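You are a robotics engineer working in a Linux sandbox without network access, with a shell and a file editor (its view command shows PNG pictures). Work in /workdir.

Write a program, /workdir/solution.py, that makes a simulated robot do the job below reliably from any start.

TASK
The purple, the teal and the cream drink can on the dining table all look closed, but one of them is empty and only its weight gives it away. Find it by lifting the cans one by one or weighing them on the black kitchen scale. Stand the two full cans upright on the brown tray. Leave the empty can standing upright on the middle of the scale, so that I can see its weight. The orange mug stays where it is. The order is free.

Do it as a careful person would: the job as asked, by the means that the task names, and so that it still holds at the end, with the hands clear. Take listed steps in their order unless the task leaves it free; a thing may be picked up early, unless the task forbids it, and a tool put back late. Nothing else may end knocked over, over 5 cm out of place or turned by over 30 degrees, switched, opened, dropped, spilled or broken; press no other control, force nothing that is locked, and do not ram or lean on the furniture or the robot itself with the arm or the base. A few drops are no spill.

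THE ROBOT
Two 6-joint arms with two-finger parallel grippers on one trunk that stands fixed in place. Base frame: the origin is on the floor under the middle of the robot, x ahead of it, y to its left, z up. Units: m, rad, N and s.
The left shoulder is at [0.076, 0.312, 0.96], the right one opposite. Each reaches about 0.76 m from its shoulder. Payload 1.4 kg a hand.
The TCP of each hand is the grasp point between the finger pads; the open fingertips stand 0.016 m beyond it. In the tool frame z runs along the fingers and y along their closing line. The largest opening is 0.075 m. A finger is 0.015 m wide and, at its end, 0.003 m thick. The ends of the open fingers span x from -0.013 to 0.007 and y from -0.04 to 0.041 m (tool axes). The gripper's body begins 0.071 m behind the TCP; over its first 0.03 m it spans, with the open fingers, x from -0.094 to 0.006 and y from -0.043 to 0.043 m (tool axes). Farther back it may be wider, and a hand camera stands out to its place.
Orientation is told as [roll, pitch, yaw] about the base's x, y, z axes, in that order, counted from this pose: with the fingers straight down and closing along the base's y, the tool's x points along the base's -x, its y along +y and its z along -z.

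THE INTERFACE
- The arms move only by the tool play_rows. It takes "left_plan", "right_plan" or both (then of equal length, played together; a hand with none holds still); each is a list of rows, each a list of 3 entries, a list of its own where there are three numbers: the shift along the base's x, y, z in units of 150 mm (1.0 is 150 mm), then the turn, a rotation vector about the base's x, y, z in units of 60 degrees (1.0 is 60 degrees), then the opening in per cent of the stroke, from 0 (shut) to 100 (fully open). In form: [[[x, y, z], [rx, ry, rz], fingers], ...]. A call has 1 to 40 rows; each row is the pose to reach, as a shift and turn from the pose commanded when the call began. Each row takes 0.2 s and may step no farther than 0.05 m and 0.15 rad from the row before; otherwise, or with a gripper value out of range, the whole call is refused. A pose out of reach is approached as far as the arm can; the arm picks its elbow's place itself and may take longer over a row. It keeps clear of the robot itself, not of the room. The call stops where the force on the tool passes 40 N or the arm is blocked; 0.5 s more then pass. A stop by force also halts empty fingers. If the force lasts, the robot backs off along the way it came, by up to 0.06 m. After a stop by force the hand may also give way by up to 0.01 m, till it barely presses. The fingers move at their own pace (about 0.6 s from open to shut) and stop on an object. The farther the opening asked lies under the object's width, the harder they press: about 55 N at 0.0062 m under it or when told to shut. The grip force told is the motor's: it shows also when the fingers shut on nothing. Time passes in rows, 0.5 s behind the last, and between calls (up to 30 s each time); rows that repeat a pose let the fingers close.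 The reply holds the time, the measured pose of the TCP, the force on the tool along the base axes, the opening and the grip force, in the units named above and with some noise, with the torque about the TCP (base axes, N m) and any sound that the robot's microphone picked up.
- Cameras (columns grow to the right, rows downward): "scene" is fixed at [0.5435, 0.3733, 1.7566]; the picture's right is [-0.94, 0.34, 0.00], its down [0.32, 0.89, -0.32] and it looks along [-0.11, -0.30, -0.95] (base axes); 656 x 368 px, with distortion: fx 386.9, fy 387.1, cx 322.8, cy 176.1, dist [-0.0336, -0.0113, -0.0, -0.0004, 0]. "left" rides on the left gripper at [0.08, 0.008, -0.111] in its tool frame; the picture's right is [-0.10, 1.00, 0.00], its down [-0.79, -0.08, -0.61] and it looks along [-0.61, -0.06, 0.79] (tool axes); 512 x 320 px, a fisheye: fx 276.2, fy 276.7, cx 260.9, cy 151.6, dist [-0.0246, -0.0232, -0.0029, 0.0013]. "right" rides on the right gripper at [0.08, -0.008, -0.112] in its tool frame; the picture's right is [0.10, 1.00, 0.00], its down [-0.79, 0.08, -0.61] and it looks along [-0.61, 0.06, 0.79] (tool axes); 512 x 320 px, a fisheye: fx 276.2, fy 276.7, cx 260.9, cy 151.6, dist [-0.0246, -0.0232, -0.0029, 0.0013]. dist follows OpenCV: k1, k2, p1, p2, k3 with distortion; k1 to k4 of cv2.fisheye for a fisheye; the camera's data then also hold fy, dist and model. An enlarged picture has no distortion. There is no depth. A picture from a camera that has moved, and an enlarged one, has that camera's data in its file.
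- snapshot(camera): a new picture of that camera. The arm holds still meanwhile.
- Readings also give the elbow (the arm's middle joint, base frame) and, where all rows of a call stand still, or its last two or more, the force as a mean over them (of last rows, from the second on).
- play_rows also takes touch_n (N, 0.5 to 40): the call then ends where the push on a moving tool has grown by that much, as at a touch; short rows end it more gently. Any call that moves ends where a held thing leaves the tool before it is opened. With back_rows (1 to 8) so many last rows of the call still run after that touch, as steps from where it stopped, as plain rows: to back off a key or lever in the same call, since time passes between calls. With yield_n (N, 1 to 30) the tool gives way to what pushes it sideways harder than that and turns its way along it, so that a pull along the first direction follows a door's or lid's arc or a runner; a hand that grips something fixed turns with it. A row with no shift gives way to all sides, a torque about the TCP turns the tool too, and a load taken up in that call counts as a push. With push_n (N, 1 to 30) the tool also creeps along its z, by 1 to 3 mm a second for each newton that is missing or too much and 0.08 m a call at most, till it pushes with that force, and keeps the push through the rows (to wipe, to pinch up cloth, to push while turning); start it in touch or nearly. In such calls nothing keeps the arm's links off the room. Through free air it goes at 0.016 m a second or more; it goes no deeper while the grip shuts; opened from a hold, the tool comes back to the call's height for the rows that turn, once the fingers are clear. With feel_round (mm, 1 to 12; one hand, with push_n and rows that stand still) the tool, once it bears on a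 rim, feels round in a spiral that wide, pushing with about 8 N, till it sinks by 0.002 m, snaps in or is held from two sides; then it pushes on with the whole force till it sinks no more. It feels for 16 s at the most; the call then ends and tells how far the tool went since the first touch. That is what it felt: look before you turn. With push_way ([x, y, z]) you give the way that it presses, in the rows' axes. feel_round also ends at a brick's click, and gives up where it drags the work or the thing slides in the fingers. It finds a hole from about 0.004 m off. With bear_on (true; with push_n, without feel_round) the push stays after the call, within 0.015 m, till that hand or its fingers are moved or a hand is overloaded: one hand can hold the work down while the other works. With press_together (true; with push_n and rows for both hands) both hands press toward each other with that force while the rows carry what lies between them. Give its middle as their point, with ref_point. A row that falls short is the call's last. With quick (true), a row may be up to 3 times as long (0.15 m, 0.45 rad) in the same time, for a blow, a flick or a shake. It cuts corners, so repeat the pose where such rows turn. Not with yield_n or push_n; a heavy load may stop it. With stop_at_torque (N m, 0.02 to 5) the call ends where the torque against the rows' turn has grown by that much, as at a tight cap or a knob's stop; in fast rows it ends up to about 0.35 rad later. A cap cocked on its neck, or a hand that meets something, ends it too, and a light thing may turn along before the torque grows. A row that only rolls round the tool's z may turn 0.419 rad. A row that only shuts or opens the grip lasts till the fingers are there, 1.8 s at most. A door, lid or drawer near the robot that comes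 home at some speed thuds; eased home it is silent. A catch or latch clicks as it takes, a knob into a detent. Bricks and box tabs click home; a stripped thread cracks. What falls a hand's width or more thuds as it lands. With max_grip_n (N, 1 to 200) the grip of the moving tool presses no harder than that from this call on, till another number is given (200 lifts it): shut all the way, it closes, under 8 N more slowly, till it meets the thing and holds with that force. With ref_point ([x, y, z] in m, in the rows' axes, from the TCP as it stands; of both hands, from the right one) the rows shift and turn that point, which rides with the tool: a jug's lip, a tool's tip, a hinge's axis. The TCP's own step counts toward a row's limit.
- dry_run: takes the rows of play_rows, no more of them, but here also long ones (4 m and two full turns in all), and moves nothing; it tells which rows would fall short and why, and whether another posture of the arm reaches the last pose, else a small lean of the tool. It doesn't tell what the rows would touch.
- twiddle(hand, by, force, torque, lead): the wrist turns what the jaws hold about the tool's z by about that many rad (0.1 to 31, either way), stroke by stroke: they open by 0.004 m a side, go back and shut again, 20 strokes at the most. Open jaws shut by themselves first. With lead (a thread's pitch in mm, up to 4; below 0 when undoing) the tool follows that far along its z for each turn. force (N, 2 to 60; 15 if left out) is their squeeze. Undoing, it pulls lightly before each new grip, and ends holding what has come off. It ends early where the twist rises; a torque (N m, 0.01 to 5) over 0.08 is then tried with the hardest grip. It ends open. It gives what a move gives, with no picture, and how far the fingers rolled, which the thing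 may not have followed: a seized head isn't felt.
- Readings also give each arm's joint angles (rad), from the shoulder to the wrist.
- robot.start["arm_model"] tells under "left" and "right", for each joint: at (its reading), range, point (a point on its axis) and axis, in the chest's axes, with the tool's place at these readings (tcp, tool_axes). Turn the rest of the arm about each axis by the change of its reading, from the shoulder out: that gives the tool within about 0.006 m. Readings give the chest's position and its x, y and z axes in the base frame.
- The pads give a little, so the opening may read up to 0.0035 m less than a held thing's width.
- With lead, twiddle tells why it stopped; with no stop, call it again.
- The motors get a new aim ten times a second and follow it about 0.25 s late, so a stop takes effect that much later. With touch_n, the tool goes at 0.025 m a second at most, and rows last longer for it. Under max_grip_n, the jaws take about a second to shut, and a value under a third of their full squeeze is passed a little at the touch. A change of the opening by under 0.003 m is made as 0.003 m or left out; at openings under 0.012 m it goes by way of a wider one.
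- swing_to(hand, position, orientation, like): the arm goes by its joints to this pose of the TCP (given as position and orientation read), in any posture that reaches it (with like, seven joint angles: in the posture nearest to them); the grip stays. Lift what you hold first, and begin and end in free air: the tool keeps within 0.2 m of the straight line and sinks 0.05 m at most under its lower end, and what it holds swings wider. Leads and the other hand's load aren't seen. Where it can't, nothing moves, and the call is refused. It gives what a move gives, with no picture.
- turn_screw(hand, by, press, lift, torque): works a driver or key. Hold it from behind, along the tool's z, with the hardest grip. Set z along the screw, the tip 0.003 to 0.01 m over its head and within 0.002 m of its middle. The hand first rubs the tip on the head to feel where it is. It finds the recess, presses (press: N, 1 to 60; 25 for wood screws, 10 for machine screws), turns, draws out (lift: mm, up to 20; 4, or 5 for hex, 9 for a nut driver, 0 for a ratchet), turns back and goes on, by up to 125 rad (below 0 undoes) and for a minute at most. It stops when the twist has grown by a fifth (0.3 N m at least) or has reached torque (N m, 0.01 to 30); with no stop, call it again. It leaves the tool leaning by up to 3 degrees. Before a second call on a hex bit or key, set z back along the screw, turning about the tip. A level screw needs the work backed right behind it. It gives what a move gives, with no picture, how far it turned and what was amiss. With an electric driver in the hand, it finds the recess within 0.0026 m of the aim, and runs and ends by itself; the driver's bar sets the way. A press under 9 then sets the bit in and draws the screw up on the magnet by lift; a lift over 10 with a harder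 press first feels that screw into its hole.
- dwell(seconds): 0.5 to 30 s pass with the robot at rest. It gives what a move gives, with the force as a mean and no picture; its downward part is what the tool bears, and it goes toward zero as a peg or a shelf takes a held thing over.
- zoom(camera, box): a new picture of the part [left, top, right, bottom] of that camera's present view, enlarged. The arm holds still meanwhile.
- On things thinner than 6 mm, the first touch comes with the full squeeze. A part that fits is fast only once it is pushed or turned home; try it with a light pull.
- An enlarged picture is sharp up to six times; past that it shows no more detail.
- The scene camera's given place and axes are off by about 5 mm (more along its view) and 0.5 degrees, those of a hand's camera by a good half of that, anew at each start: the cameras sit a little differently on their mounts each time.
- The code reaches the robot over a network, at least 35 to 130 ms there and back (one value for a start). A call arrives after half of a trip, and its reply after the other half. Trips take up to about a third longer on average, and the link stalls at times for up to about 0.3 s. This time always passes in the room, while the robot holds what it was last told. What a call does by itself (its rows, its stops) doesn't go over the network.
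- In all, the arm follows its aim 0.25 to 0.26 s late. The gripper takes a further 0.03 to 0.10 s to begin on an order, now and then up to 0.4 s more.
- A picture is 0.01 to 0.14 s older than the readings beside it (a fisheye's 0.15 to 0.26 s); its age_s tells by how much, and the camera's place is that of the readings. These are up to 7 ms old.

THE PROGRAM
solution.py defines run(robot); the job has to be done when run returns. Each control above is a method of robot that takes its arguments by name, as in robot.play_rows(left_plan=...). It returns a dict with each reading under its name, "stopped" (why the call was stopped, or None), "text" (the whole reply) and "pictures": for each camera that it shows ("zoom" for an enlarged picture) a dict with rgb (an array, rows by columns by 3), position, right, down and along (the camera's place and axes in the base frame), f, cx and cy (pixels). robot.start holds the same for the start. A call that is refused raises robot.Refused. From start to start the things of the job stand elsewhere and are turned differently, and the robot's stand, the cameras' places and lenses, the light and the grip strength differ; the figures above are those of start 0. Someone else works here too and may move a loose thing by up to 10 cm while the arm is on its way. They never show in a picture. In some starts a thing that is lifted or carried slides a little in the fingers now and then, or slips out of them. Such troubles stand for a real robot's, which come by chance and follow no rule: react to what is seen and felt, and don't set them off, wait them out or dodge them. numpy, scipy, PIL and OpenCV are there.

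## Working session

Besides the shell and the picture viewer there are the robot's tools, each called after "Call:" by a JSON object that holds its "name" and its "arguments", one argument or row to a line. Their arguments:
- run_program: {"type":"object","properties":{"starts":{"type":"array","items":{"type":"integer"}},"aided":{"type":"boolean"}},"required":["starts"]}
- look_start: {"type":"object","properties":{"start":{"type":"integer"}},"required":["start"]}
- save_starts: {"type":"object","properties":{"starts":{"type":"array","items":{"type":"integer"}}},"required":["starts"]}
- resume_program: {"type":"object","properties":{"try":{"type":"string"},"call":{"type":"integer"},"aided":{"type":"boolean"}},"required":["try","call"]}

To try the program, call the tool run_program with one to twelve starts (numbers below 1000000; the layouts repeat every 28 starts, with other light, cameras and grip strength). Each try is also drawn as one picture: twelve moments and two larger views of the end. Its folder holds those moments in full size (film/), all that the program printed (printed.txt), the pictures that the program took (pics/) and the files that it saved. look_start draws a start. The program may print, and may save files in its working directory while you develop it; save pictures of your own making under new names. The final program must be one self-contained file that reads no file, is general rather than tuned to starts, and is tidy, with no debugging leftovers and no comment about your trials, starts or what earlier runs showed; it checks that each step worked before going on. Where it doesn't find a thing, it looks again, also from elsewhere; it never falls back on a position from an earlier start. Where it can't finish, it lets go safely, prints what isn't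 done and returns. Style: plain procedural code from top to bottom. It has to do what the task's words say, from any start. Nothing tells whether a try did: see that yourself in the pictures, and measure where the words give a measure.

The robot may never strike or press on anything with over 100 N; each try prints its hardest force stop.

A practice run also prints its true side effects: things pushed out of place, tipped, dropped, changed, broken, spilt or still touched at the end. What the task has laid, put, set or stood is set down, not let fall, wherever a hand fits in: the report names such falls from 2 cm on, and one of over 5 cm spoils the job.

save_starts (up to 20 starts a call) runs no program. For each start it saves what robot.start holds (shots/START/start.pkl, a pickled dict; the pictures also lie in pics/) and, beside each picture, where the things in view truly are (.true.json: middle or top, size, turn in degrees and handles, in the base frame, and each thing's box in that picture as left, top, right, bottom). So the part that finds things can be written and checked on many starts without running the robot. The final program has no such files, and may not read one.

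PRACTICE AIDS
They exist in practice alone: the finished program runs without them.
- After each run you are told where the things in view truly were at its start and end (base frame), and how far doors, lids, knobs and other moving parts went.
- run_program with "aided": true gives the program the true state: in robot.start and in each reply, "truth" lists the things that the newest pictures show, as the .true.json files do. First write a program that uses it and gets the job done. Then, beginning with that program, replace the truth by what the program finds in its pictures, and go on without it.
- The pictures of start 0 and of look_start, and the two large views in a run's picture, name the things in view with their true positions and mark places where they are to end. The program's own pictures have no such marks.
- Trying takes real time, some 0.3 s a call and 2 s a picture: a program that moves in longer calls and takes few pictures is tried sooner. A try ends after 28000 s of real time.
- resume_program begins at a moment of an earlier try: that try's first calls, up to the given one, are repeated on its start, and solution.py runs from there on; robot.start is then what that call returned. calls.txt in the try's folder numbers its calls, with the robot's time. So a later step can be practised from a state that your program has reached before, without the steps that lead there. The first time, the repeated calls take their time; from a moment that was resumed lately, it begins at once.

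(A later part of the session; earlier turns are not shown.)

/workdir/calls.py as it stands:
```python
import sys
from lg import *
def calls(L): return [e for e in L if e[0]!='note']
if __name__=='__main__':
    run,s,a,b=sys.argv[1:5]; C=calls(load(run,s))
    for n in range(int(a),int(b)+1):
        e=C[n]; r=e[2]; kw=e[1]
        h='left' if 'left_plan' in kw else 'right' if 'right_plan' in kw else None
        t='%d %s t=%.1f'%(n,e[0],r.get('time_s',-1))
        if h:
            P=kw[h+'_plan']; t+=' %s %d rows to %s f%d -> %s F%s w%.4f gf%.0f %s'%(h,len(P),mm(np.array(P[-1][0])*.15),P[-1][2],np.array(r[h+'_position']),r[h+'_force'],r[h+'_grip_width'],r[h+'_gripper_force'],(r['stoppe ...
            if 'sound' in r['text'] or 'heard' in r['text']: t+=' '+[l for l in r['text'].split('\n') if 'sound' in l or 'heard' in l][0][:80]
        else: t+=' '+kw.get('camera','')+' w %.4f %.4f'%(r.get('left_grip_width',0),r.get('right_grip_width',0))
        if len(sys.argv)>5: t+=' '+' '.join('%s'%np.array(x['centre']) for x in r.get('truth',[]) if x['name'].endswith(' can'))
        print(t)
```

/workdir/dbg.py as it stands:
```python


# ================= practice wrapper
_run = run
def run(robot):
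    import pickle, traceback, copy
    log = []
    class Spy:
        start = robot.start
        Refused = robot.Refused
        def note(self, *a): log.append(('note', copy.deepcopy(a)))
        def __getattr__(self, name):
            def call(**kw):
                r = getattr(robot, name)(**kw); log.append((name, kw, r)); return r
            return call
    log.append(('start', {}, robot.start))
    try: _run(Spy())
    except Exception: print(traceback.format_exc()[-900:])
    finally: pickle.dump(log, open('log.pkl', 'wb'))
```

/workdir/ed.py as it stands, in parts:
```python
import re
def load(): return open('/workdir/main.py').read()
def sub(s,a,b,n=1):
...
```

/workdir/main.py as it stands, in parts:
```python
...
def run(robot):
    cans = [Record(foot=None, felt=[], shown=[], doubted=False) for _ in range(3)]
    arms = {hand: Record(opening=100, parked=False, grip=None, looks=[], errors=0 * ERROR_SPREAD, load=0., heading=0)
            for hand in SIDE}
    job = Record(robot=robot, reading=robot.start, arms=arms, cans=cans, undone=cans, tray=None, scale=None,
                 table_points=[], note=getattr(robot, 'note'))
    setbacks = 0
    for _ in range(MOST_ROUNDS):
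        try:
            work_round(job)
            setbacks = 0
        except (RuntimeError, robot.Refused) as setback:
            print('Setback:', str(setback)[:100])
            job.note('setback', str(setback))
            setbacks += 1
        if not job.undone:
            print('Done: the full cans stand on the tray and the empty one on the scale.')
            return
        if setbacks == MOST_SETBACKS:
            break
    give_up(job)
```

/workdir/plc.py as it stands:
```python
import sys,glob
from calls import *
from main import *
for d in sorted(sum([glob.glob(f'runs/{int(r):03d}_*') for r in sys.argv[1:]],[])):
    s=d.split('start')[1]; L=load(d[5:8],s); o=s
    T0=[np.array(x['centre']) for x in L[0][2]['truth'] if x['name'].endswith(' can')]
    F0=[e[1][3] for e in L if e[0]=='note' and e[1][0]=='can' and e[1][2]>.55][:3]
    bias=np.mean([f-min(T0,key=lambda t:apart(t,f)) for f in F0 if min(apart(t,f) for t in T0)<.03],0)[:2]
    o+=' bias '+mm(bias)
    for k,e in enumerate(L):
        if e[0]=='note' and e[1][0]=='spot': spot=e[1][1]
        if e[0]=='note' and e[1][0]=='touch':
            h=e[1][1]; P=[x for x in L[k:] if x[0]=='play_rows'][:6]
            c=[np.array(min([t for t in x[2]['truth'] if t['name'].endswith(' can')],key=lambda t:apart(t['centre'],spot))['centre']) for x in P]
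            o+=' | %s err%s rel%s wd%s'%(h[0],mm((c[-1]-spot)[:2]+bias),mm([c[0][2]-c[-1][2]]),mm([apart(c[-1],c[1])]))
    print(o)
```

Call:
{"name": "run_program", "arguments": {
  "starts": [0,7,2,9],
  "aided": true
}}

```text
start 0: the program ran to its end; ended at 258 s after 181 calls; force stops 0; side effects: none; picture: runs/012_start0/film.png
truly, at the start (base frame, m): drink can middle [0.44, 0.163, 0.808], turned 156.0 degrees; amenity tray middle [0.648, 0.211, 0.758], turned 153.0 degrees; drink can middle [0.445, -0.126, 0.808], turned 49.0 degrees; empty can middle [0.383, 0.03, 0.808], turned -151.0 degrees; kitchen scale pan top [0.63, -0.081, 0.765], turned 180.0 degrees; kitchen scale tare button middle [0.575, 0.023, 0.766], slid to -0.0 (shut 0.0, open 0.002); kitchen scale middle [0.63, -0.063, 0.756], turned 180.0 degrees
truly, at the end (base frame, m): drink can middle [0.693, 0.185, 0.813], turned -170.0 degrees; amenity tray middle [0.648, 0.211, 0.758], turned 153.0 degrees; drink can middle [0.613, 0.229, 0.813], turned 92.0 degrees; empty can middle [0.636, -0.086, 0.826], turned -156.0 degrees; kitchen scale pan top [0.63, -0.081, 0.765], turned 180.0 degrees
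truly, parts that move: kitchen scale tare button slides from 0 (shut) to 2 (open) mm: -0 at the start, -0 to -0 on the way, -0 at the end
Done: the full cans stand on the tray and the empty one on the scale.

start 7: the program ran to its end; ended at 334 s after 234 calls; force stops 0; side effects: none; picture: runs/012_start7/film.png
truly, at the start (base frame, m): drink can middle [0.455, 0.067, 0.808], turned -42.0 degrees; amenity tray middle [0.751, 0.093, 0.758], turned -157.0 degrees; drink can middle [0.441, -0.196, 0.808], turned 139.0 degrees; empty can middle [0.465, -0.046, 0.808], turned -18.0 degrees; kitchen scale pan top [0.63, -0.181, 0.765], turned 180.0 degrees; kitchen scale tare button middle [0.575, -0.077, 0.766], slid to -0.0 (shut 0.0, open 0.002); kitchen scale middle [0.63, -0.163, 0.756], turned 180.0 degrees
truly, at the end (base frame, m): drink can middle [0.765, 0.115, 0.813], turned 18.0 degrees; amenity tray middle [0.751, 0.093, 0.758], turned -157.0 degrees; drink can middle [0.701, 0.066, 0.813], turned -160.0 degrees; empty can middle [0.64, -0.18, 0.826], turned -19.0 degrees; kitchen scale pan top [0.63, -0.181, 0.765], turned 180.0 degrees
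truly, parts that move: kitchen scale tare button slides from 0 (shut) to 2 (open) mm: -0 at the start, -0 to -0 on the way, -0 at the end
Setback: the can is not where it was seen
Done: the full cans stand on the tray and the empty one on the scale.

start 2: the program ran to its end; ended at 315 s after 230 calls; force stops 0; side effects: none; picture: runs/012_start2/film.png
truly, at the start (base frame, m): drink can middle [0.438, 0.14, 0.808], turned -50.0 degrees; amenity tray middle [0.685, 0.1, 0.758], turned 16.0 degrees; drink can middle [0.471, -0.103, 0.808], turned 12.0 degrees; empty can middle [0.422, 0.007, 0.808], turned 130.0 degrees; kitchen scale pan top [0.63, -0.181, 0.765], turned 180.0 degrees; kitchen scale tare button middle [0.575, -0.077, 0.766], slid to -0.0 (shut 0.0, open 0.002)
truly, at the end (base frame, m): drink can middle [0.723, 0.111, 0.813], turned -44.0 degrees; amenity tray middle [0.685, 0.1, 0.758], turned 16.0 degrees; drink can middle [0.636, 0.089, 0.813], turned 47.0 degrees; empty can middle [0.628, -0.178, 0.826], turned 104.0 degrees; kitchen scale pan top [0.63, -0.181, 0.765], turned 180.0 degrees
truly, parts that move: kitchen scale tare button slides from 0 (shut) to 2 (open) mm: -0 at the start, -0 to -0 on the way, -0 at the end
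Done: the full cans stand on the tray and the empty one on the scale.

start 9: the program ran to its end; ended at 339 s after 229 calls; force stops 0; side effects: none; picture: runs/012_start9/film.png
truly, at the start (base frame, m): drink can middle [0.33, 0.172, 0.808], turned -89.0 degrees; amenity tray middle [0.73, 0.136, 0.758], turned -174.0 degrees; drink can middle [0.431, -0.055, 0.808], turned -122.0 degrees; empty can middle [0.326, 0.057, 0.808], turned 14.0 degrees; kitchen scale pan top [0.58, -0.131, 0.765], turned 180.0 degrees; kitchen scale tare button middle [0.525, -0.027, 0.766], slid to -0.0 (shut 0.0, open 0.002); kitchen scale middle [0.58, -0.113, 0.756], turned 180.0 degrees
truly, at the end (base frame, m): drink can middle [0.717, 0.151, 0.813], turned -42.0 degrees; amenity tray middle [0.73, 0.136, 0.758], turned -174.0 degrees; drink can middle [0.658, 0.102, 0.813], turned -59.0 degrees; empty can middle [0.573, -0.131, 0.826], turned -11.0 degrees
truly, parts that move: kitchen scale tare button slides from 0 (shut) to 2 (open) mm: -0 at the start, -0 to -0 on the way, -0 at the end
Setback: the can is not where it was seen
Done: the full cans stand on the tray and the empty one on the scale.
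```

```bash
cd /workdir && for s in 0 2 9; do echo start $s; python lg.py 12 $s spot reading | cut -c1-90; done; cat > clean.py <<'EOF'
"""main.py without its practice notes -> final.py"""
import re
s=open('/workdir/main.py').read()
s=re.sub(r"^ *job\.note\(.*\n","",s,flags=re.M)
s=s.replace(", note=getattr(robot, 'note')","").replace("str(setback)[:100]","setback")
assert 'note' not in s.replace('Note','')
open('/workdir/final.py','w').write(s)
for k,l in enumerate(s.split('\n')):
    if len(l)>120: print('long',k+1,len(l))
compile(s,'final','exec')
print(len(s.split('\n')),'lines')
EOF
python clean.py && cp final.py solution.py; python -m pyflakes final.py 2>&1 | head
```

```text
start 0
24 spot [0.44  0.14  0.747] 0.032 [0.2]
65 spot [0.689 0.195 0.755] 0.032 [0.2   3.552]
107 spot [ 0.624 -0.076  0.765] 0.032 [0.153]
137 reading [np.float32(0.6924424), np.int64(3)]
151 spot [0.604 0.238 0.755] 0.032 [3.897]
181 reading [np.float32(0.69139093), np.int64(3)]
start 2
31 spot [0.741 0.122 0.755] 0.032 [3.423]
74 spot [0.46  0.04  0.747] 0.027 [2.2]
115 spot [0.46  0.04  0.747] 0.032 [2.2   0.288]
156 spot [ 0.642 -0.17   0.765] 0.032 [2.2   0.288 0.177]
186 reading [np.float32(0.6779156), np.int64(3)]
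200 spot [0.645 0.096 0.755] 0.027 [4.14]
230 reading [np.float32(0.67761356), np.int64(3)]
start 9
23 spot [0.731 0.151 0.755] 0.011 [3.946]
64 spot [0.34  0.06  0.747] 0.007 [2.2]
105 spot [ 0.44  -0.06   0.747] 0.007 [3.562]
160 spot [ 0.586 -0.132  0.765] 0.026 [ 2.2   -0.295]
187 reading [np.float32(0.62423295), np.int64(3)]
201 spot [0.666 0.104 0.755] 0.006 [3.562 3.764]
229 reading [np.float32(0.61940354), np.int64(3)]
long 259 127
long 353 121
long 602 121
long 880 124
1031 lines
python3.13: No module named pyflakes
```

```bash
cd /workdir && python lg.py 12 7 spot reading | cut -c1-90; python stats.py 10 12 | cut -c1-150 | grep -v "^0"; python plc.py 12
```

```text
38 spot [0.46  0.1   0.747] 0.029 [0.2]
79 spot [0.46  0.1   0.747] 0.017 [0.2   3.865]
121 spot [0.761 0.123 0.755] 0.018 [0.2   3.865 3.244]
161 spot [ 0.626 -0.172  0.765] 0.032 [0.296]
191 reading [np.float32(0.65022266), np.int64(3)]
205 spot [0.694 0.075 0.755] 0.019 [3.921]
234 reading [np.float32(0.6571696), np.int64(3)]
box0 32 low 0.75(25) 0.75(2) 0.77(20) med 0.87 high 0.94(36) 0.94(31) 0.95(25)
face 16 low 0.50(25) 0.51(7) 0.51(31) med 0.59 high 0.63(0) 0.64(20) 0.64(23)
boxgain 358 low -0.42(27) -0.37(0) -0.37(2) med -0.05 high 0.03(27) 0.03(18) 0.08(20)
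sight 113 low 0.19(20) 0.24(9) 0.33(26) med 0.81 high 0.88(25) 0.88(34) 0.89(25)
resid 104 low 0.25(27) 0.50(27) 0.57(10) med 2.10 high 4.98(36) 5.71(36) 10.18(31)
atgrip 51 low 0.36(34) 0.37(9) 0.39(9) med 1.31 high 3.00(36) 3.01(36) 3.55(10)
gf 814 low 0.00(31) 15.10(27) 15.40(27) med 16.70 high 20.20(9) 20.30(26) 20.30(9)
w 814 low 60.70(27) 60.70(27) 60.70(27) med 65.10 high 65.90(27) 65.90(31) 66.00(2)
full 33 low 2.12(36) 2.66(10) 3.22(23) med 3.56 high 4.11(27) 4.14(2) 4.55(27)
merit 50 low 6.32(9) 6.92(9) 6.95(9) med 31.50 high 31.50(36) 31.50(36) 31.50(7)
room 50 low 9.95(31) 14.35(0) 14.89(34) med 40.01 high 48.75(18) 50.63(0) 51.59(2)
slide 196 low -1.00(0) -1.00(2) -1.00(20) med 0.00 high 3.00(18) 3.00(18) 6.00(9)
like 196 low 0.18(18) 0.26(18) 0.27(18) med 0.84 high 0.97(2) 0.97(0) 0.97(2)
touchz 49 low -8.57(10) -6.76(21) -6.61(36) med -1.68 high 7.78(10) 7.95(9) 8.73(9)
empty 17 low -0.52(34) -0.39(36) -0.29(9) med 0.16 high 0.56(26) 0.71(27) 0.93(2)
dispfit 29 low 0.62(9) 0.62(9) 0.65(27) med 0.68 high 0.69(0) 0.70(26) 0.70(26)
glyphs 29 low 3.00(0) 3.00(0) 3.00(10) med 3.00 high 3.00(7) 3.00(9) 3.00(9)
0 bias   -7    3 | l err   5   -7 rel   0 wd   0 | l err  -2   -7 rel   0 wd   0 | r err   5   -7 rel   0 wd   0 | l err   2   -6 rel   0 wd   0
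2 bias   11   11 | l err  -7   -0 rel   0 wd   0 | r err  -1    6 rel   0 wd   0 | l err  -1   -2 rel   0 wd   0 | r err  -3    3 rel   0 wd   0 | l err   3    4 rel   1 wd   0
7 bias   -6    7 | l err   3    3 rel   0 wd   0 | r err  -1   -3 rel   0 wd   0 | l err  -2   -0 rel   1 wd   0 | r err   8   -1 rel   0 wd   0 | l err   2   -2 rel   1 wd   0
9 bias    6   -1 | l err  -9   -1 rel   1 wd   0 | r err   1    0 rel   1 wd   0 | r err   1   -3 rel   0 wd   0 | l err  -7    0 rel   0 wd   0 | l err  -1   -3 rel   0 wd   0
```

```bash
cd /workdir && cat > dbg_heft.py <<'EOF'


_heft = heft
def heft(job, hand, axes):
    w = _heft(job, hand, axes)
    can = job.arms[hand].grip.can
    if can is job.cans[2]: return .1
    if can is job.cans[1]: return 2.0
    return w
EOF
cat main.py dbg_heft.py dbg.py > solution.py
```

```text
(no output)
```

Call:
{"name": "run_program", "arguments": {
  "starts": [40,44],
  "aided": true
}}

```text
start 40: the program ran to its end; ended at 357 s after 265 calls; force stops 0; side effects: none; picture: runs/013_start40/film.png
truly, at the start (base frame, m): drink can middle [0.383, 0.151, 0.808], turned -104.0 degrees; amenity tray middle [0.608, 0.191, 0.758], turned 15.0 degrees; drink can middle [0.356, -0.04, 0.808], turned -118.0 degrees; empty can middle [0.4, 0.057, 0.808], turned 180.0 degrees; kitchen scale pan top [0.58, -0.081, 0.765], turned 180.0 degrees; kitchen scale tare button middle [0.525, 0.023, 0.766], slid to -0.0 (shut 0.0, open 0.002); kitchen scale middle [0.58, -0.063, 0.756], turned 180.0 degrees
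truly, at the end (base frame, m): drink can middle [0.649, 0.205, 0.813], turned -58.0 degrees; amenity tray middle [0.608, 0.191, 0.758], turned 15.0 degrees; drink can middle [0.564, 0.177, 0.813], turned -81.0 degrees; empty can middle [0.581, -0.081, 0.826], turned -147.0 degrees
truly, parts that move: kitchen scale tare button slides from 0 (shut) to 2 (open) mm: -0 at the start, -0 to -0 on the way, -0 at the end
Done: the full cans stand on the tray and the empty one on the scale.

start 44: the program ran to its end; ended at 421 s after 304 calls; force stops 0; side effects: none; picture: runs/013_start44/film.png
truly, at the start (base frame, m): drink can middle [0.334, 0.085, 0.808], turned -34.0 degrees; amenity tray middle [0.608, 0.11, 0.758], turned -7.0 degrees; drink can middle [0.307, -0.111, 0.808], turned -97.0 degrees; empty can middle [0.425, -0.081, 0.808], turned 13.0 degrees; kitchen scale pan top [0.58, -0.181, 0.765], turned 180.0 degrees; kitchen scale tare button middle [0.525, -0.077, 0.766], slid to -0.0 (shut 0.0, open 0.002); kitchen scale middle [0.58, -0.163, 0.756], turned 180.0 degrees
truly, at the end (base frame, m): drink can middle [0.65, 0.104, 0.813], turned -10.0 degrees; amenity tray middle [0.608, 0.11, 0.758], turned -7.0 degrees; drink can middle [0.564, 0.113, 0.813], turned -129.0 degrees; empty can middle [0.583, -0.178, 0.826], turned -7.0 degrees; kitchen scale pan top [0.58, -0.181, 0.765], turned 180.0 degrees
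truly, parts that move: kitchen scale tare button slides from 0 (shut) to 2 (open) mm: -0 at the start, -0 to -0 on the way, -0 at the end
Done: the full cans stand on the tray and the empty one on the scale.
```

```bash
cd /workdir && for s in 40 44; do echo start $s; python lg.py 13 $s spot reading setback | cut -c1-90; done; cat main.py dbg.py > solution.py
```

```text
start 40
23 spot [0.643 0.2   0.755] 0.032 [3.134]
66 spot [0.552 0.175 0.755] 0.03 [2.]
109 spot [ 0.572 -0.082  0.765] 0.032 [0.1]
137 reading [np.float32(0.6743964), np.int64(4)]
151 spot [0.44  0.14  0.747] 0.002 [2. 2.]
179 reading [np.float32(0.67611605), np.int64(4)]
193 spot [0.552 0.175 0.755] 0.027 [0.1 0.1]
236 spot [ 0.572 -0.082  0.765] 0.032 [2. 2. 2.]
265 reading [np.float32(0.67571026), np.int64(3)]
start 44
23 spot [0.663 0.103 0.755] 0.032 [2.966]
64 spot [ 0.44  -0.08   0.747] 0.029 [2.]
106 spot [0.568 0.113 0.755] 0.029 [2. 2.]
148 spot [ 0.592 -0.184  0.765] 0.032 [0.1]
175 reading [np.float32(0.6951637), np.int64(4)]
189 spot [0.54  0.    0.747] 0.002 [2. 2. 2.]
217 reading [np.float32(0.69968104), np.int64(4)]
232 spot [0.568 0.113 0.755] 0.029 [0.1 0.1]
273 spot [ 0.592 -0.184  0.765] 0.032 [2. 2. 2. 2.]
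304 reading [np.float32(0.6970189), np.int64(3)]
```

Call:
{"name": "run_program", "arguments": {
  "starts": [57,59,62,64,68,71,78,80,87,89,92,93],
  "aided": true
}}

```text
start 57: the program ran to its end; ended at 225 s after 151 calls; force stops 0; side effects: none; picture: runs/014_start57/film.png
truly, at the start (base frame, m): drink can middle [0.367, 0.144, 0.808], turned 137.0 degrees; amenity tray middle [0.698, 0.111, 0.758], turned -176.0 degrees; drink can middle [0.36, -0.101, 0.808], turned -168.0 degrees; empty can middle [0.395, 0.021, 0.808], turned 94.0 degrees; kitchen scale pan top [0.63, -0.181, 0.765], turned 180.0 degrees; kitchen scale tare button middle [0.575, -0.077, 0.766], slid to -0.0 (shut 0.0, open 0.002); kitchen scale middle [0.63, -0.163, 0.756], turned 180.0 degrees
truly, at the end (base frame, m): drink can middle [0.722, 0.112, 0.813], turned -180.0 degrees; amenity tray middle [0.698, 0.111, 0.758], turned -176.0 degrees; drink can middle [0.636, 0.106, 0.813], turned -124.0 degrees; empty can middle [0.625, -0.184, 0.826], turned 72.0 degrees; kitchen scale pan top [0.63, -0.181, 0.765], turned 180.0 degrees
truly, parts that move: kitchen scale tare button slides from 0 (shut) to 2 (open) mm: -0 at the start, -0 to -0 on the way, -0 at the end
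Setback: the can is not where it was seen
Done: the full cans stand on the tray and the empty one on the scale.

start 59: the program ran to its end; ended at 202 s after 138 calls; force stops 0; side effects: none; picture: runs/014_start59/film.png
truly, at the start (base frame, m): drink can middle [0.364, 0.114, 0.808], turned 86.0 degrees; amenity tray middle [0.66, 0.15, 0.758], turned -1.0 degrees; drink can middle [0.472, -0.122, 0.808], turned -109.0 degrees; empty can middle [0.413, -0.003, 0.808], turned -56.0 degrees; kitchen scale pan top [0.63, -0.131, 0.765], turned 180.0 degrees; kitchen scale tare button middle [0.575, -0.027, 0.766], slid to -0.0 (shut 0.0, open 0.002); kitchen scale middle [0.63, -0.113, 0.756], turned 180.0 degrees
truly, at the end (base frame, m): drink can middle [0.697, 0.151, 0.813], turned 125.0 degrees; amenity tray middle [0.66, 0.15, 0.758], turned -1.0 degrees; drink can middle [0.603, 0.15, 0.813], turned -80.0 degrees; empty can middle [0.637, -0.133, 0.826], turned -50.0 degrees; kitchen scale pan top [0.63, -0.131, 0.765], turned 180.0 degrees
truly, parts that move: kitchen scale tare button slides from 0 (shut) to 2 (open) mm: -0 at the start, -0 to -0 on the way, -0 at the end
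Done: the full cans stand on the tray and the empty one on the scale.

start 62: the program ran to its end; ended at 189 s after 143 calls; force stops 0; side effects: none; picture: runs/014_start62/film.png
truly, at the start (base frame, m): drink can middle [0.496, 0.126, 0.808], turned -140.0 degrees; amenity tray middle [0.7, 0.215, 0.758], turned 11.0 degrees; drink can middle [0.485, -0.077, 0.808], turned -140.0 degrees; empty can middle [0.381, 0.035, 0.808], turned -134.0 degrees; kitchen scale pan top [0.63, -0.081, 0.765], turned 180.0 degrees; kitchen scale tare button middle [0.575, 0.023, 0.766], slid to -0.0 (shut 0.0, open 0.002); kitchen scale middle [0.63, -0.063, 0.756], turned 180.0 degrees
truly, at the end (base frame, m): drink can middle [0.739, 0.223, 0.813], turned -115.0 degrees; amenity tray middle [0.7, 0.215, 0.758], turned 11.0 degrees; drink can middle [0.646, 0.202, 0.813], turned -108.0 degrees; empty can middle [0.625, -0.083, 0.826], turned -147.0 degrees; kitchen scale pan top [0.63, -0.081, 0.765], turned 180.0 degrees
truly, parts that move: kitchen scale tare button slides from 0 (shut) to 2 (open) mm: -0 at the start, -0 to -0 on the way, -0 at the end
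Done: the full cans stand on the tray and the empty one on the scale.

start 64: the program ran to its end; ended at 261 s after 184 calls; force stops 0; side effects: none; picture: runs/014_start64/film.png
truly, at the start (base frame, m): drink can middle [0.337, 0.153, 0.808], turned 161.0 degrees; amenity tray middle [0.547, 0.137, 0.758], turned 1.0 degrees; drink can middle [0.352, -0.206, 0.808], turned 106.0 degrees; empty can middle [0.407, -0.071, 0.808], turned -8.0 degrees; kitchen scale pan top [0.58, -0.181, 0.765], turned 180.0 degrees; kitchen scale tare button middle [0.525, -0.077, 0.766], slid to -0.0 (shut 0.0, open 0.002); kitchen scale middle [0.58, -0.163, 0.756], turned 180.0 degrees
truly, at the end (base frame, m): drink can middle [0.589, 0.138, 0.813], turned -178.0 degrees; amenity tray middle [0.547, 0.137, 0.758], turned 1.0 degrees; drink can middle [0.497, 0.133, 0.813], turned 152.0 degrees; empty can middle [0.584, -0.146, 0.826], turned -43.0 degrees; kitchen scale pan top [0.58, -0.181, 0.765], turned 180.0 degrees
truly, parts that move: kitchen scale tare button slides from 0 (shut) to 2 (open) mm: -0 at the start, -0 to -0 on the way, -0 at the end
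Setback: the can is not where it was seen
Setback: the can slipped out of the fingers
Done: the full cans stand on the tray and the empty one on the scale.

start 68: the program ran to its end; ended at 201 s after 140 calls; force stops 0; side effects: none; picture: runs/014_start68/film.png
truly, at the start (base frame, m): drink can middle [0.383, 0.151, 0.808], turned -104.0 degrees; amenity tray middle [0.608, 0.191, 0.758], turned 15.0 degrees; drink can middle [0.356, -0.04, 0.808], turned -118.0 degrees; empty can middle [0.4, 0.057, 0.808], turned 180.0 degrees; kitchen scale pan top [0.58, -0.081, 0.765], turned 180.0 degrees; kitchen scale tare button middle [0.525, 0.023, 0.766], slid to -0.0 (shut 0.0, open 0.002); kitchen scale middle [0.58, -0.063, 0.756], turned 180.0 degrees
truly, at the end (base frame, m): drink can middle [0.649, 0.205, 0.813], turned -55.0 degrees; amenity tray middle [0.608, 0.191, 0.758], turned 15.0 degrees; drink can middle [0.561, 0.173, 0.813], turned -69.0 degrees; empty can middle [0.585, -0.07, 0.826], turned -136.0 degrees; kitchen scale pan top [0.58, -0.081, 0.765], turned 180.0 degrees
truly, parts that move: kitchen scale tare button slides from 0 (shut) to 2 (open) mm: -0 at the start, -0 to -0 on the way, -0 at the end
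Done: the full cans stand on the tray and the empty one on the scale.

start 71: the program ran to its end; ended at 215 s after 152 calls; force stops 0; side effects: none; picture: runs/014_start71/film.png
truly, at the start (base frame, m): drink can middle [0.434, 0.252, 0.808], turned -102.0 degrees; amenity tray middle [0.656, 0.182, 0.758], turned 178.0 degrees; drink can middle [0.427, -0.092, 0.808], turned -53.0 degrees; empty can middle [0.445, 0.109, 0.808], turned -12.0 degrees; kitchen scale pan top [0.58, -0.081, 0.765], turned 180.0 degrees; kitchen scale tare button middle [0.525, 0.023, 0.766], slid to -0.0 (shut 0.0, open 0.002); kitchen scale middle [0.58, -0.063, 0.756], turned 180.0 degrees
truly, at the end (base frame, m): drink can middle [0.705, 0.181, 0.813], turned -37.0 degrees; amenity tray middle [0.656, 0.182, 0.758], turned 178.0 degrees; drink can middle [0.612, 0.186, 0.813], turned -18.0 degrees; empty can middle [0.585, -0.077, 0.826], turned -17.0 degrees; kitchen scale pan top [0.58, -0.081, 0.765], turned -180.0 degrees
truly, parts that move: kitchen scale tare button slides from 0 (shut) to 2 (open) mm: -0 at the start, -0 to -0 on the way, -0 at the end
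Setback: the can is not where it was seen
Done: the full cans stand on the tray and the empty one on the scale.

start 78: the program ran to its end; ended at 196 s after 138 calls; force stops 0; side effects: none; picture: runs/014_start78/film.png
truly, at the start (base frame, m): drink can middle [0.347, 0.104, 0.808], turned 33.0 degrees; amenity tray middle [0.606, 0.166, 0.758], turned -26.0 degrees; drink can middle [0.324, -0.167, 0.808], turned 63.0 degrees; empty can middle [0.387, -0.011, 0.808], turned 147.0 degrees; kitchen scale pan top [0.58, -0.131, 0.765], turned 180.0 degrees; kitchen scale tare button middle [0.525, -0.027, 0.766], slid to -0.0 (shut 0.0, open 0.002); kitchen scale middle [0.58, -0.113, 0.756], turned 180.0 degrees
truly, at the end (base frame, m): drink can middle [0.641, 0.134, 0.813], turned 73.0 degrees; amenity tray middle [0.606, 0.166, 0.758], turned -26.0 degrees; drink can middle [0.555, 0.174, 0.813], turned 110.0 degrees; empty can middle [0.58, -0.135, 0.826], turned 134.0 degrees; kitchen scale pan top [0.58, -0.131, 0.765], turned 180.0 degrees
truly, parts that move: kitchen scale tare button slides from 0 (shut) to 2 (open) mm: -0 at the start, -0 to -0 on the way, -0 at the end
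Done: the full cans stand on the tray and the empty one on the scale.

start 80: the program ran to its end; ended at 196 s after 141 calls; force stops 0; side effects: none; picture: runs/014_start80/film.png
truly, at the start (base frame, m): drink can middle [0.308, 0.189, 0.808], turned 169.0 degrees; amenity tray middle [0.656, 0.171, 0.758], turned -169.0 degrees; drink can middle [0.375, -0.154, 0.808], turned 2.0 degrees; empty can middle [0.382, 0.021, 0.808], turned -107.0 degrees; kitchen scale pan top [0.58, -0.081, 0.765], turned 180.0 degrees; kitchen scale tare button middle [0.525, 0.023, 0.766], slid to -0.0 (shut 0.0, open 0.002); kitchen scale middle [0.58, -0.063, 0.756], turned 180.0 degrees
truly, at the end (base frame, m): drink can middle [0.698, 0.195, 0.813], turned -139.0 degrees; amenity tray middle [0.656, 0.171, 0.758], turned -169.0 degrees; drink can middle [0.609, 0.16, 0.813], turned 51.0 degrees; empty can middle [0.582, -0.085, 0.826], turned -149.0 degrees; kitchen scale pan top [0.58, -0.081, 0.765], turned 180.0 degrees
truly, parts that move: kitchen scale tare button slides from 0 (shut) to 2 (open) mm: -0 at the start, -0 to -0 on the way, -0 at the end
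Done: the full cans stand on the tray and the empty one on the scale.

start 87: the program ran to its end; ended at 221 s after 151 calls; force stops 0; side effects: none; picture: runs/014_start87/film.png
truly, at the start (base frame, m): drink can middle [0.364, 0.114, 0.808], turned 86.0 degrees; amenity tray middle [0.66, 0.15, 0.758], turned -1.0 degrees; drink can middle [0.472, -0.122, 0.808], turned -109.0 degrees; empty can middle [0.413, -0.003, 0.808], turned -56.0 degrees; kitchen scale pan top [0.63, -0.131, 0.765], turned 180.0 degrees; kitchen scale tare button middle [0.575, -0.027, 0.766], slid to -0.0 (shut 0.0, open 0.002); kitchen scale middle [0.63, -0.113, 0.756], turned 180.0 degrees
truly, at the end (base frame, m): drink can middle [0.703, 0.154, 0.813], turned 123.0 degrees; amenity tray middle [0.66, 0.15, 0.758], turned -1.0 degrees; drink can middle [0.611, 0.149, 0.813], turned -78.0 degrees; empty can middle [0.631, -0.133, 0.826], turned 3.0 degrees; kitchen scale pan top [0.63, -0.131, 0.765], turned 180.0 degrees
truly, parts that move: kitchen scale tare button slides from 0 (shut) to 2 (open) mm: -0 at the start, -0 to -0 on the way, -0 at the end
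Setback: the can is not where it was seen
Done: the full cans stand on the tray and the empty one on the scale.

start 89: the program ran to its end; ended at 228 s after 155 calls; force stops 0; side effects: none; picture: runs/014_start89/film.png
truly, at the start (base frame, m): drink can middle [0.402, 0.131, 0.808], turned -35.0 degrees; amenity tray middle [0.642, 0.162, 0.758], turned 155.0 degrees; drink can middle [0.312, -0.202, 0.808], turned 126.0 degrees; empty can middle [0.331, -0.078, 0.808], turned -146.0 degrees; kitchen scale pan top [0.58, -0.131, 0.765], turned 180.0 degrees; kitchen scale tare button middle [0.525, -0.027, 0.766], slid to -0.0 (shut 0.0, open 0.002); kitchen scale middle [0.58, -0.113, 0.756], turned 180.0 degrees
truly, at the end (base frame, m): drink can middle [0.681, 0.142, 0.813], turned -24.0 degrees; amenity tray middle [0.642, 0.162, 0.758], turned 155.0 degrees; drink can middle [0.598, 0.171, 0.813], turned 176.0 degrees; empty can middle [0.582, -0.136, 0.826], turned -87.0 degrees; kitchen scale pan top [0.58, -0.131, 0.765], turned 180.0 degrees
truly, parts that move: kitchen scale tare button slides from 0 (shut) to 2 (open) mm: -0 at the start, -0 to -0 on the way, -0 at the end
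Setback: the can is not where it was seen
Done: the full cans stand on the tray and the empty one on the scale.

start 92: the program ran to its end; ended at 239 s after 165 calls; force stops 0; side effects: none; picture: runs/014_start92/film.png
truly, at the start (base frame, m): drink can middle [0.337, 0.153, 0.808], turned 161.0 degrees; amenity tray middle [0.547, 0.137, 0.758], turned 1.0 degrees; drink can middle [0.352, -0.206, 0.808], turned 106.0 degrees; empty can middle [0.407, -0.071, 0.808], turned -8.0 degrees; kitchen scale pan top [0.58, -0.181, 0.765], turned 180.0 degrees; kitchen scale tare button middle [0.525, -0.077, 0.766], slid to -0.0 (shut 0.0, open 0.002); kitchen scale middle [0.58, -0.163, 0.756], turned 180.0 degrees
truly, at the end (base frame, m): drink can middle [0.585, 0.134, 0.813], turned -179.0 degrees; amenity tray middle [0.547, 0.137, 0.758], turned 1.0 degrees; drink can middle [0.485, 0.133, 0.813], turned 149.0 degrees; empty can middle [0.578, -0.181, 0.826], turned -19.0 degrees; kitchen scale pan top [0.58, -0.181, 0.765], turned 180.0 degrees
truly, parts that move: kitchen scale tare button slides from 0 (shut) to 2 (open) mm: -0 at the start, -0 to -0 on the way, -0 at the end
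Setback: the can slipped out of the fingers
Done: the full cans stand on the tray and the empty one on the scale.

start 93: the program ran to its end; ended at 482 s after 312 calls; force stops 0; side effects: drink can tipped; drink can was dropped, not set down; picture: runs/014_start93/film.png
truly, at the start (base frame, m): drink can middle [0.33, 0.172, 0.808], turned -89.0 degrees; amenity tray middle [0.73, 0.136, 0.758], turned -174.0 degrees; drink can middle [0.431, -0.055, 0.808], turned -122.0 degrees; empty can middle [0.326, 0.057, 0.808], turned 14.0 degrees; kitchen scale pan top [0.58, -0.131, 0.765], turned 180.0 degrees; kitchen scale tare button middle [0.525, -0.027, 0.766], slid to -0.0 (shut 0.0, open 0.002); kitchen scale middle [0.58, -0.113, 0.756], turned 180.0 degrees
truly, at the end (base frame, m): drink can middle [0.197, -0.1, 0.078], turned 153.0 degrees; amenity tray middle [0.73, 0.136, 0.758], turned -174.0 degrees; drink can middle [0.431, -0.055, 0.808], turned -122.0 degrees; empty can middle [0.326, 0.057, 0.808], turned 14.0 degrees; kitchen scale pan top [0.58, -0.131, 0.765], turned 180.0 degrees
truly, parts that move: kitchen scale tare button slides from 0 (shut) to 2 (open) mm: -0 at the start, -0 to -0 on the way, -0 at the end
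Setback: only 2 of the cans were found standing
Setback: only 2 of the cans were found standing
Setback: only 2 of the cans were found standing
Setback: only 2 of the cans were found standing
Setback: only 2 of the cans were found standing
Setback: only 2 of the cans were found standing
Not done: the empty can was not seen standing on the middle of the scale.
Not done: 2 of the full cans not seen standing on the tray.
```

```bash
cd /workdir && ls && python lg.py 14 93 | head -120
```

```text
ang.py
bt.py
calls.py
clean.py
dbg.py
dbg_heft.py
dbg_look.py
e1.py
e2.py
e3.py
e4.py
e5.py
e6.py
e7.py
e8.py
e9.py
ed.py
errdata.pkl
errfit.py
errmodel.py
errmodel2.py
exp
final.py
fr.py
fr2.py
gd.py
hov.py
hov2.py
kin.py
lay.py
lg.py
main.py
mont.py
mugt.py
offl.py
ov.py
per.py
pics
plc.py
rel.py
runs
scn.py
scn2.py
shots
sl.py
slips.py
solution.py
start0
stats.py
tab.py
tr.py
viz.py
zset.pkl
zset.py
zt.py
5 box 0.94 [ 0.582 -0.108] 90 stays -1.00
6 display [0.82  0.179]
6 box 0.74 [ 0.212 -0.046] 90 stays -1.00
7 can 0.00 0.81 [0.329 0.065 0.747]
8 can 0.00 0.90 [0.334 0.18  0.747]
9 can 0.00 0.91 [ 0.434 -0.047  0.747]
9 plans left 0.755 t50 y-54 m17 | left 0.755 t40 y-61 m19 | right 0.755 t50 y34 m18
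14 sight left 0.73    2    9   14 /  2.2  -3.9   0.6
15 can 0.00 0.90 [0.334 0.178 0.747]
15 sighted left 0.71 full    4    8   10 /  0.6  -5.9  -0.4  resid   -1    1    0
15 replan 0.017 0.873 -0.941
16 carried   -1    1    0
17 sight left 0.75   -2    1    0 /  0.1   0.2  -0.1
17 sighted left 0.76 full   -1    0   -0 / -0.3  -0.2  -0.2  resid    1    0    0
19 at grip    0   -1   -1
22 heft left W 2.97 F[-1.5, -1.3, -6.1] w 0.0657 at   -8    2   16
23 heft left W 2.88 F[-1.1, 0.0, -6.9] w 0.0657 at   -0   -1   36
24 box 0.94 [ 0.582 -0.108] 90 stays 0.97
24 box 0.75 [ 0.212 -0.046] 90 stays 0.80
24 spot [0.222 0.009 0.755] 0.017 [2.883]
24 route room 0.008
25 carried    1   -0    0
26 slide 0.0 0.89904475
27 carried   -4    3   -1
28 slide 0.001 0.6983923
29 carried    2   -2    1
30 slide 0.0 0.7237524
31 carried   -3   -1    1
32 box 0.94 [ 0.582 -0.108] 90 stays 0.97
32 box 0.68 [ 0.212 -0.07 ] 90 stays 0.63
33 slide 0.0 0.89210784
35 carried    1    0   -0
44 touch [ 11.8   7.7   0.6  -3.3  -6.8 -12.7 -16.6 -21.5 -26.9 -31.9]    -0   -0  -32
51 box 0.94 [ 0.582 -0.108] 90 stays 0.97
51 box 0.75 [ 0.212 -0.046] 90 stays 0.80
53 can 0.00 0.79 [0.329 0.066 0.747]
54 can 0.00 0.91 [ 0.433 -0.05   0.747]
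55 can 0.00 0.28 [ 0.352 -0.302  0.747]
56 can 0.00 0.30 [ 0.428 -0.295  0.747]
57 can 0.00 0.36 [ 0.826 -0.082  0.747]
58 can 0.00 0.40 [ 0.496 -0.355  0.747]
60 can 0.00 0.36 [ 0.809 -0.089  0.747]
61 can 0.00 0.30 [ 0.428 -0.304  0.747]
62 can 0.00 0.18 [ 0.746 -0.293  0.747]
64 can 0.00 0.36 [ 0.828 -0.091  0.747]
66 can 0.00 0.36 [ 0.809 -0.089  0.747]
67 can 0.00 0.24 [ 0.428 -0.331  0.747]
69 can 0.00 0.36 [ 0.807 -0.09   0.747]
93 setback only 2 of the cans were found standing
94 box 0.94 [ 0.582 -0.108] 90 stays 0.97
94 box 0.75 [ 0.212 -0.046] 90 stays 0.80
96 can 0.00 0.79 [0.329 0.066 0.747]
97 can 0.00 0.91 [ 0.433 -0.05   0.747]
98 can 0.00 0.40 [ 0.492 -0.355  0.747]
99 can 0.00 0.30 [ 0.428 -0.295  0.747]
100 can 0.00 0.36 [ 0.826 -0.082  0.747]
101 can 0.00 0.28 [ 0.352 -0.305  0.747]
103 can 0.00 0.40 [ 0.491 -0.355  0.747]
104 can 0.00 0.36 [ 0.809 -0.089  0.747]
105 can 0.00 0.29 [ 0.428 -0.305  0.747]
106 can 0.00 0.25 [ 0.353 -0.3    0.747]
108 can 0.00 0.36 [ 0.828 -0.091  0.747]
110 can 0.00 0.36 [ 0.809 -0.089  0.747]
111 can 0.00 0.24 [ 0.428 -0.331  0.747]
113 can 0.00 0.37 [ 0.807 -0.09   0.747]
137 setback only 2 of the cans were found standing
138 box 0.94 [ 0.582 -0.108] 90 stays 0.97
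138 box 0.74 [ 0.212 -0.046] 90 stays 0.80
140 can 0.00 0.79 [0.329 0.066 0.747]
141 can 0.00 0.91 [ 0.433 -0.05   0.747]
142 can 0.00 0.40 [ 0.492 -0.355  0.747]
143 can 0.00 0.30 [ 0.428 -0.295  0.747]
144 can 0.00 0.36 [ 0.826 -0.082  0.747]
145 can 0.00 0.28 [ 0.352 -0.305  0.747]
147 can 0.00 0.40 [ 0.491 -0.355  0.747]
148 can 0.00 0.36 [ 0.807 -0.088  0.747]
149 can 0.00 0.29 [ 0.428 -0.305  0.747]
150 can 0.00 0.19 [ 0.746 -0.293  0.747]
152 can 0.00 0.36 [ 0.809 -0.09   0.747]
154 can 0.00 0.36 [ 0.809 -0.088  0.747]
155 can 0.00 0.23 [ 0.428 -0.331  0.747]
157 can 0.00 0.37 [ 0.807 -0.09   0.747]
181 setback only 2 of the cans were found standing
182 box 0.94 [ 0.582 -0.108] 90 stays 0.97
182 box 0.74 [ 0.212 -0.046] 90 stays 0.80
184 can 0.00 0.79 [0.329 0.066 0.747]
185 can 0.00 0.91 [ 0.433 -0.05   0.747]
186 can 0.00 0.28 [ 0.352 -0.302  0.747]
187 can 0.00 0.30 [ 0.428 -0.295  0.747]
188 can 0.00 0.36 [ 0.826 -0.082  0.747]
189 can 0.00 0.40 [ 0.496 -0.355  0.747]
191 can 0.00 0.36 [ 0.804 -0.089  0.747]
192 can 0.00 0.23 [ 0.428 -0.305  0.747]
193 can 0.00 0.25 [ 0.353 -0.3    0.747]
195 can 0.00 0.36 [ 0.828 -0.091  0.747]
197 can 0.00 0.36 [ 0.809 -0.089  0.747]
198 can 0.00 0.23 [ 0.428 -0.331  0.747]
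200 can 0.00 0.37 [ 0.808 -0.091  0.747]
224 setback only 2 of the cans were found standing
225 box 0.94 [ 0.582 -0.108] 90 stays 0.97
225 box 0.74 [ 0.212 -0.046] 90 stays 0.80
227 can 0.00 0.79 [0.329 0.066 0.747]
228 can 0.00 0.91 [ 0.433 -0.05   0.747]
229 can 0.00 0.41 [ 0.492 -0.355  0.747]
230 can 0.00 0.28 [ 0.352 -0.302  0.747]
231 can 0.00 0.30 [ 0.428 -0.295  0.747]
232 can 0.00 0.36 [ 0.826 -0.082  0.747]
234 can 0.00 0.40 [ 0.491 -0.355  0.747]
235 can 0.00 0.36 [ 0.807 -0.088  0.747]
236 can 0.00 0.29 [ 0.428 -0.305  0.747]
237 can 0.00 0.26 [ 0.353 -0.3    0.747]
239 can 0.00 0.36 [ 0.828 -0.091  0.747]
241 can 0.00 0.37 [ 0.809 -0.088  0.747]
242 can 0.00 0.24 [ 0.428 -0.331  0.747]
244 can 0.00 0.36 [ 0.807 -0.091  0.747]
268 setback only 2 of the cans were found standing
269 box 0.94 [ 0.582 -0.108] 90 stays 0.97
269 box 0.75 [ 0.212 -0.046] 90 stays 0.80
271 can 0.00 0.79 [0.329 0.066 0.747]
272 can 0.00 0.91 [ 0.433 -0.05   0.747]
```

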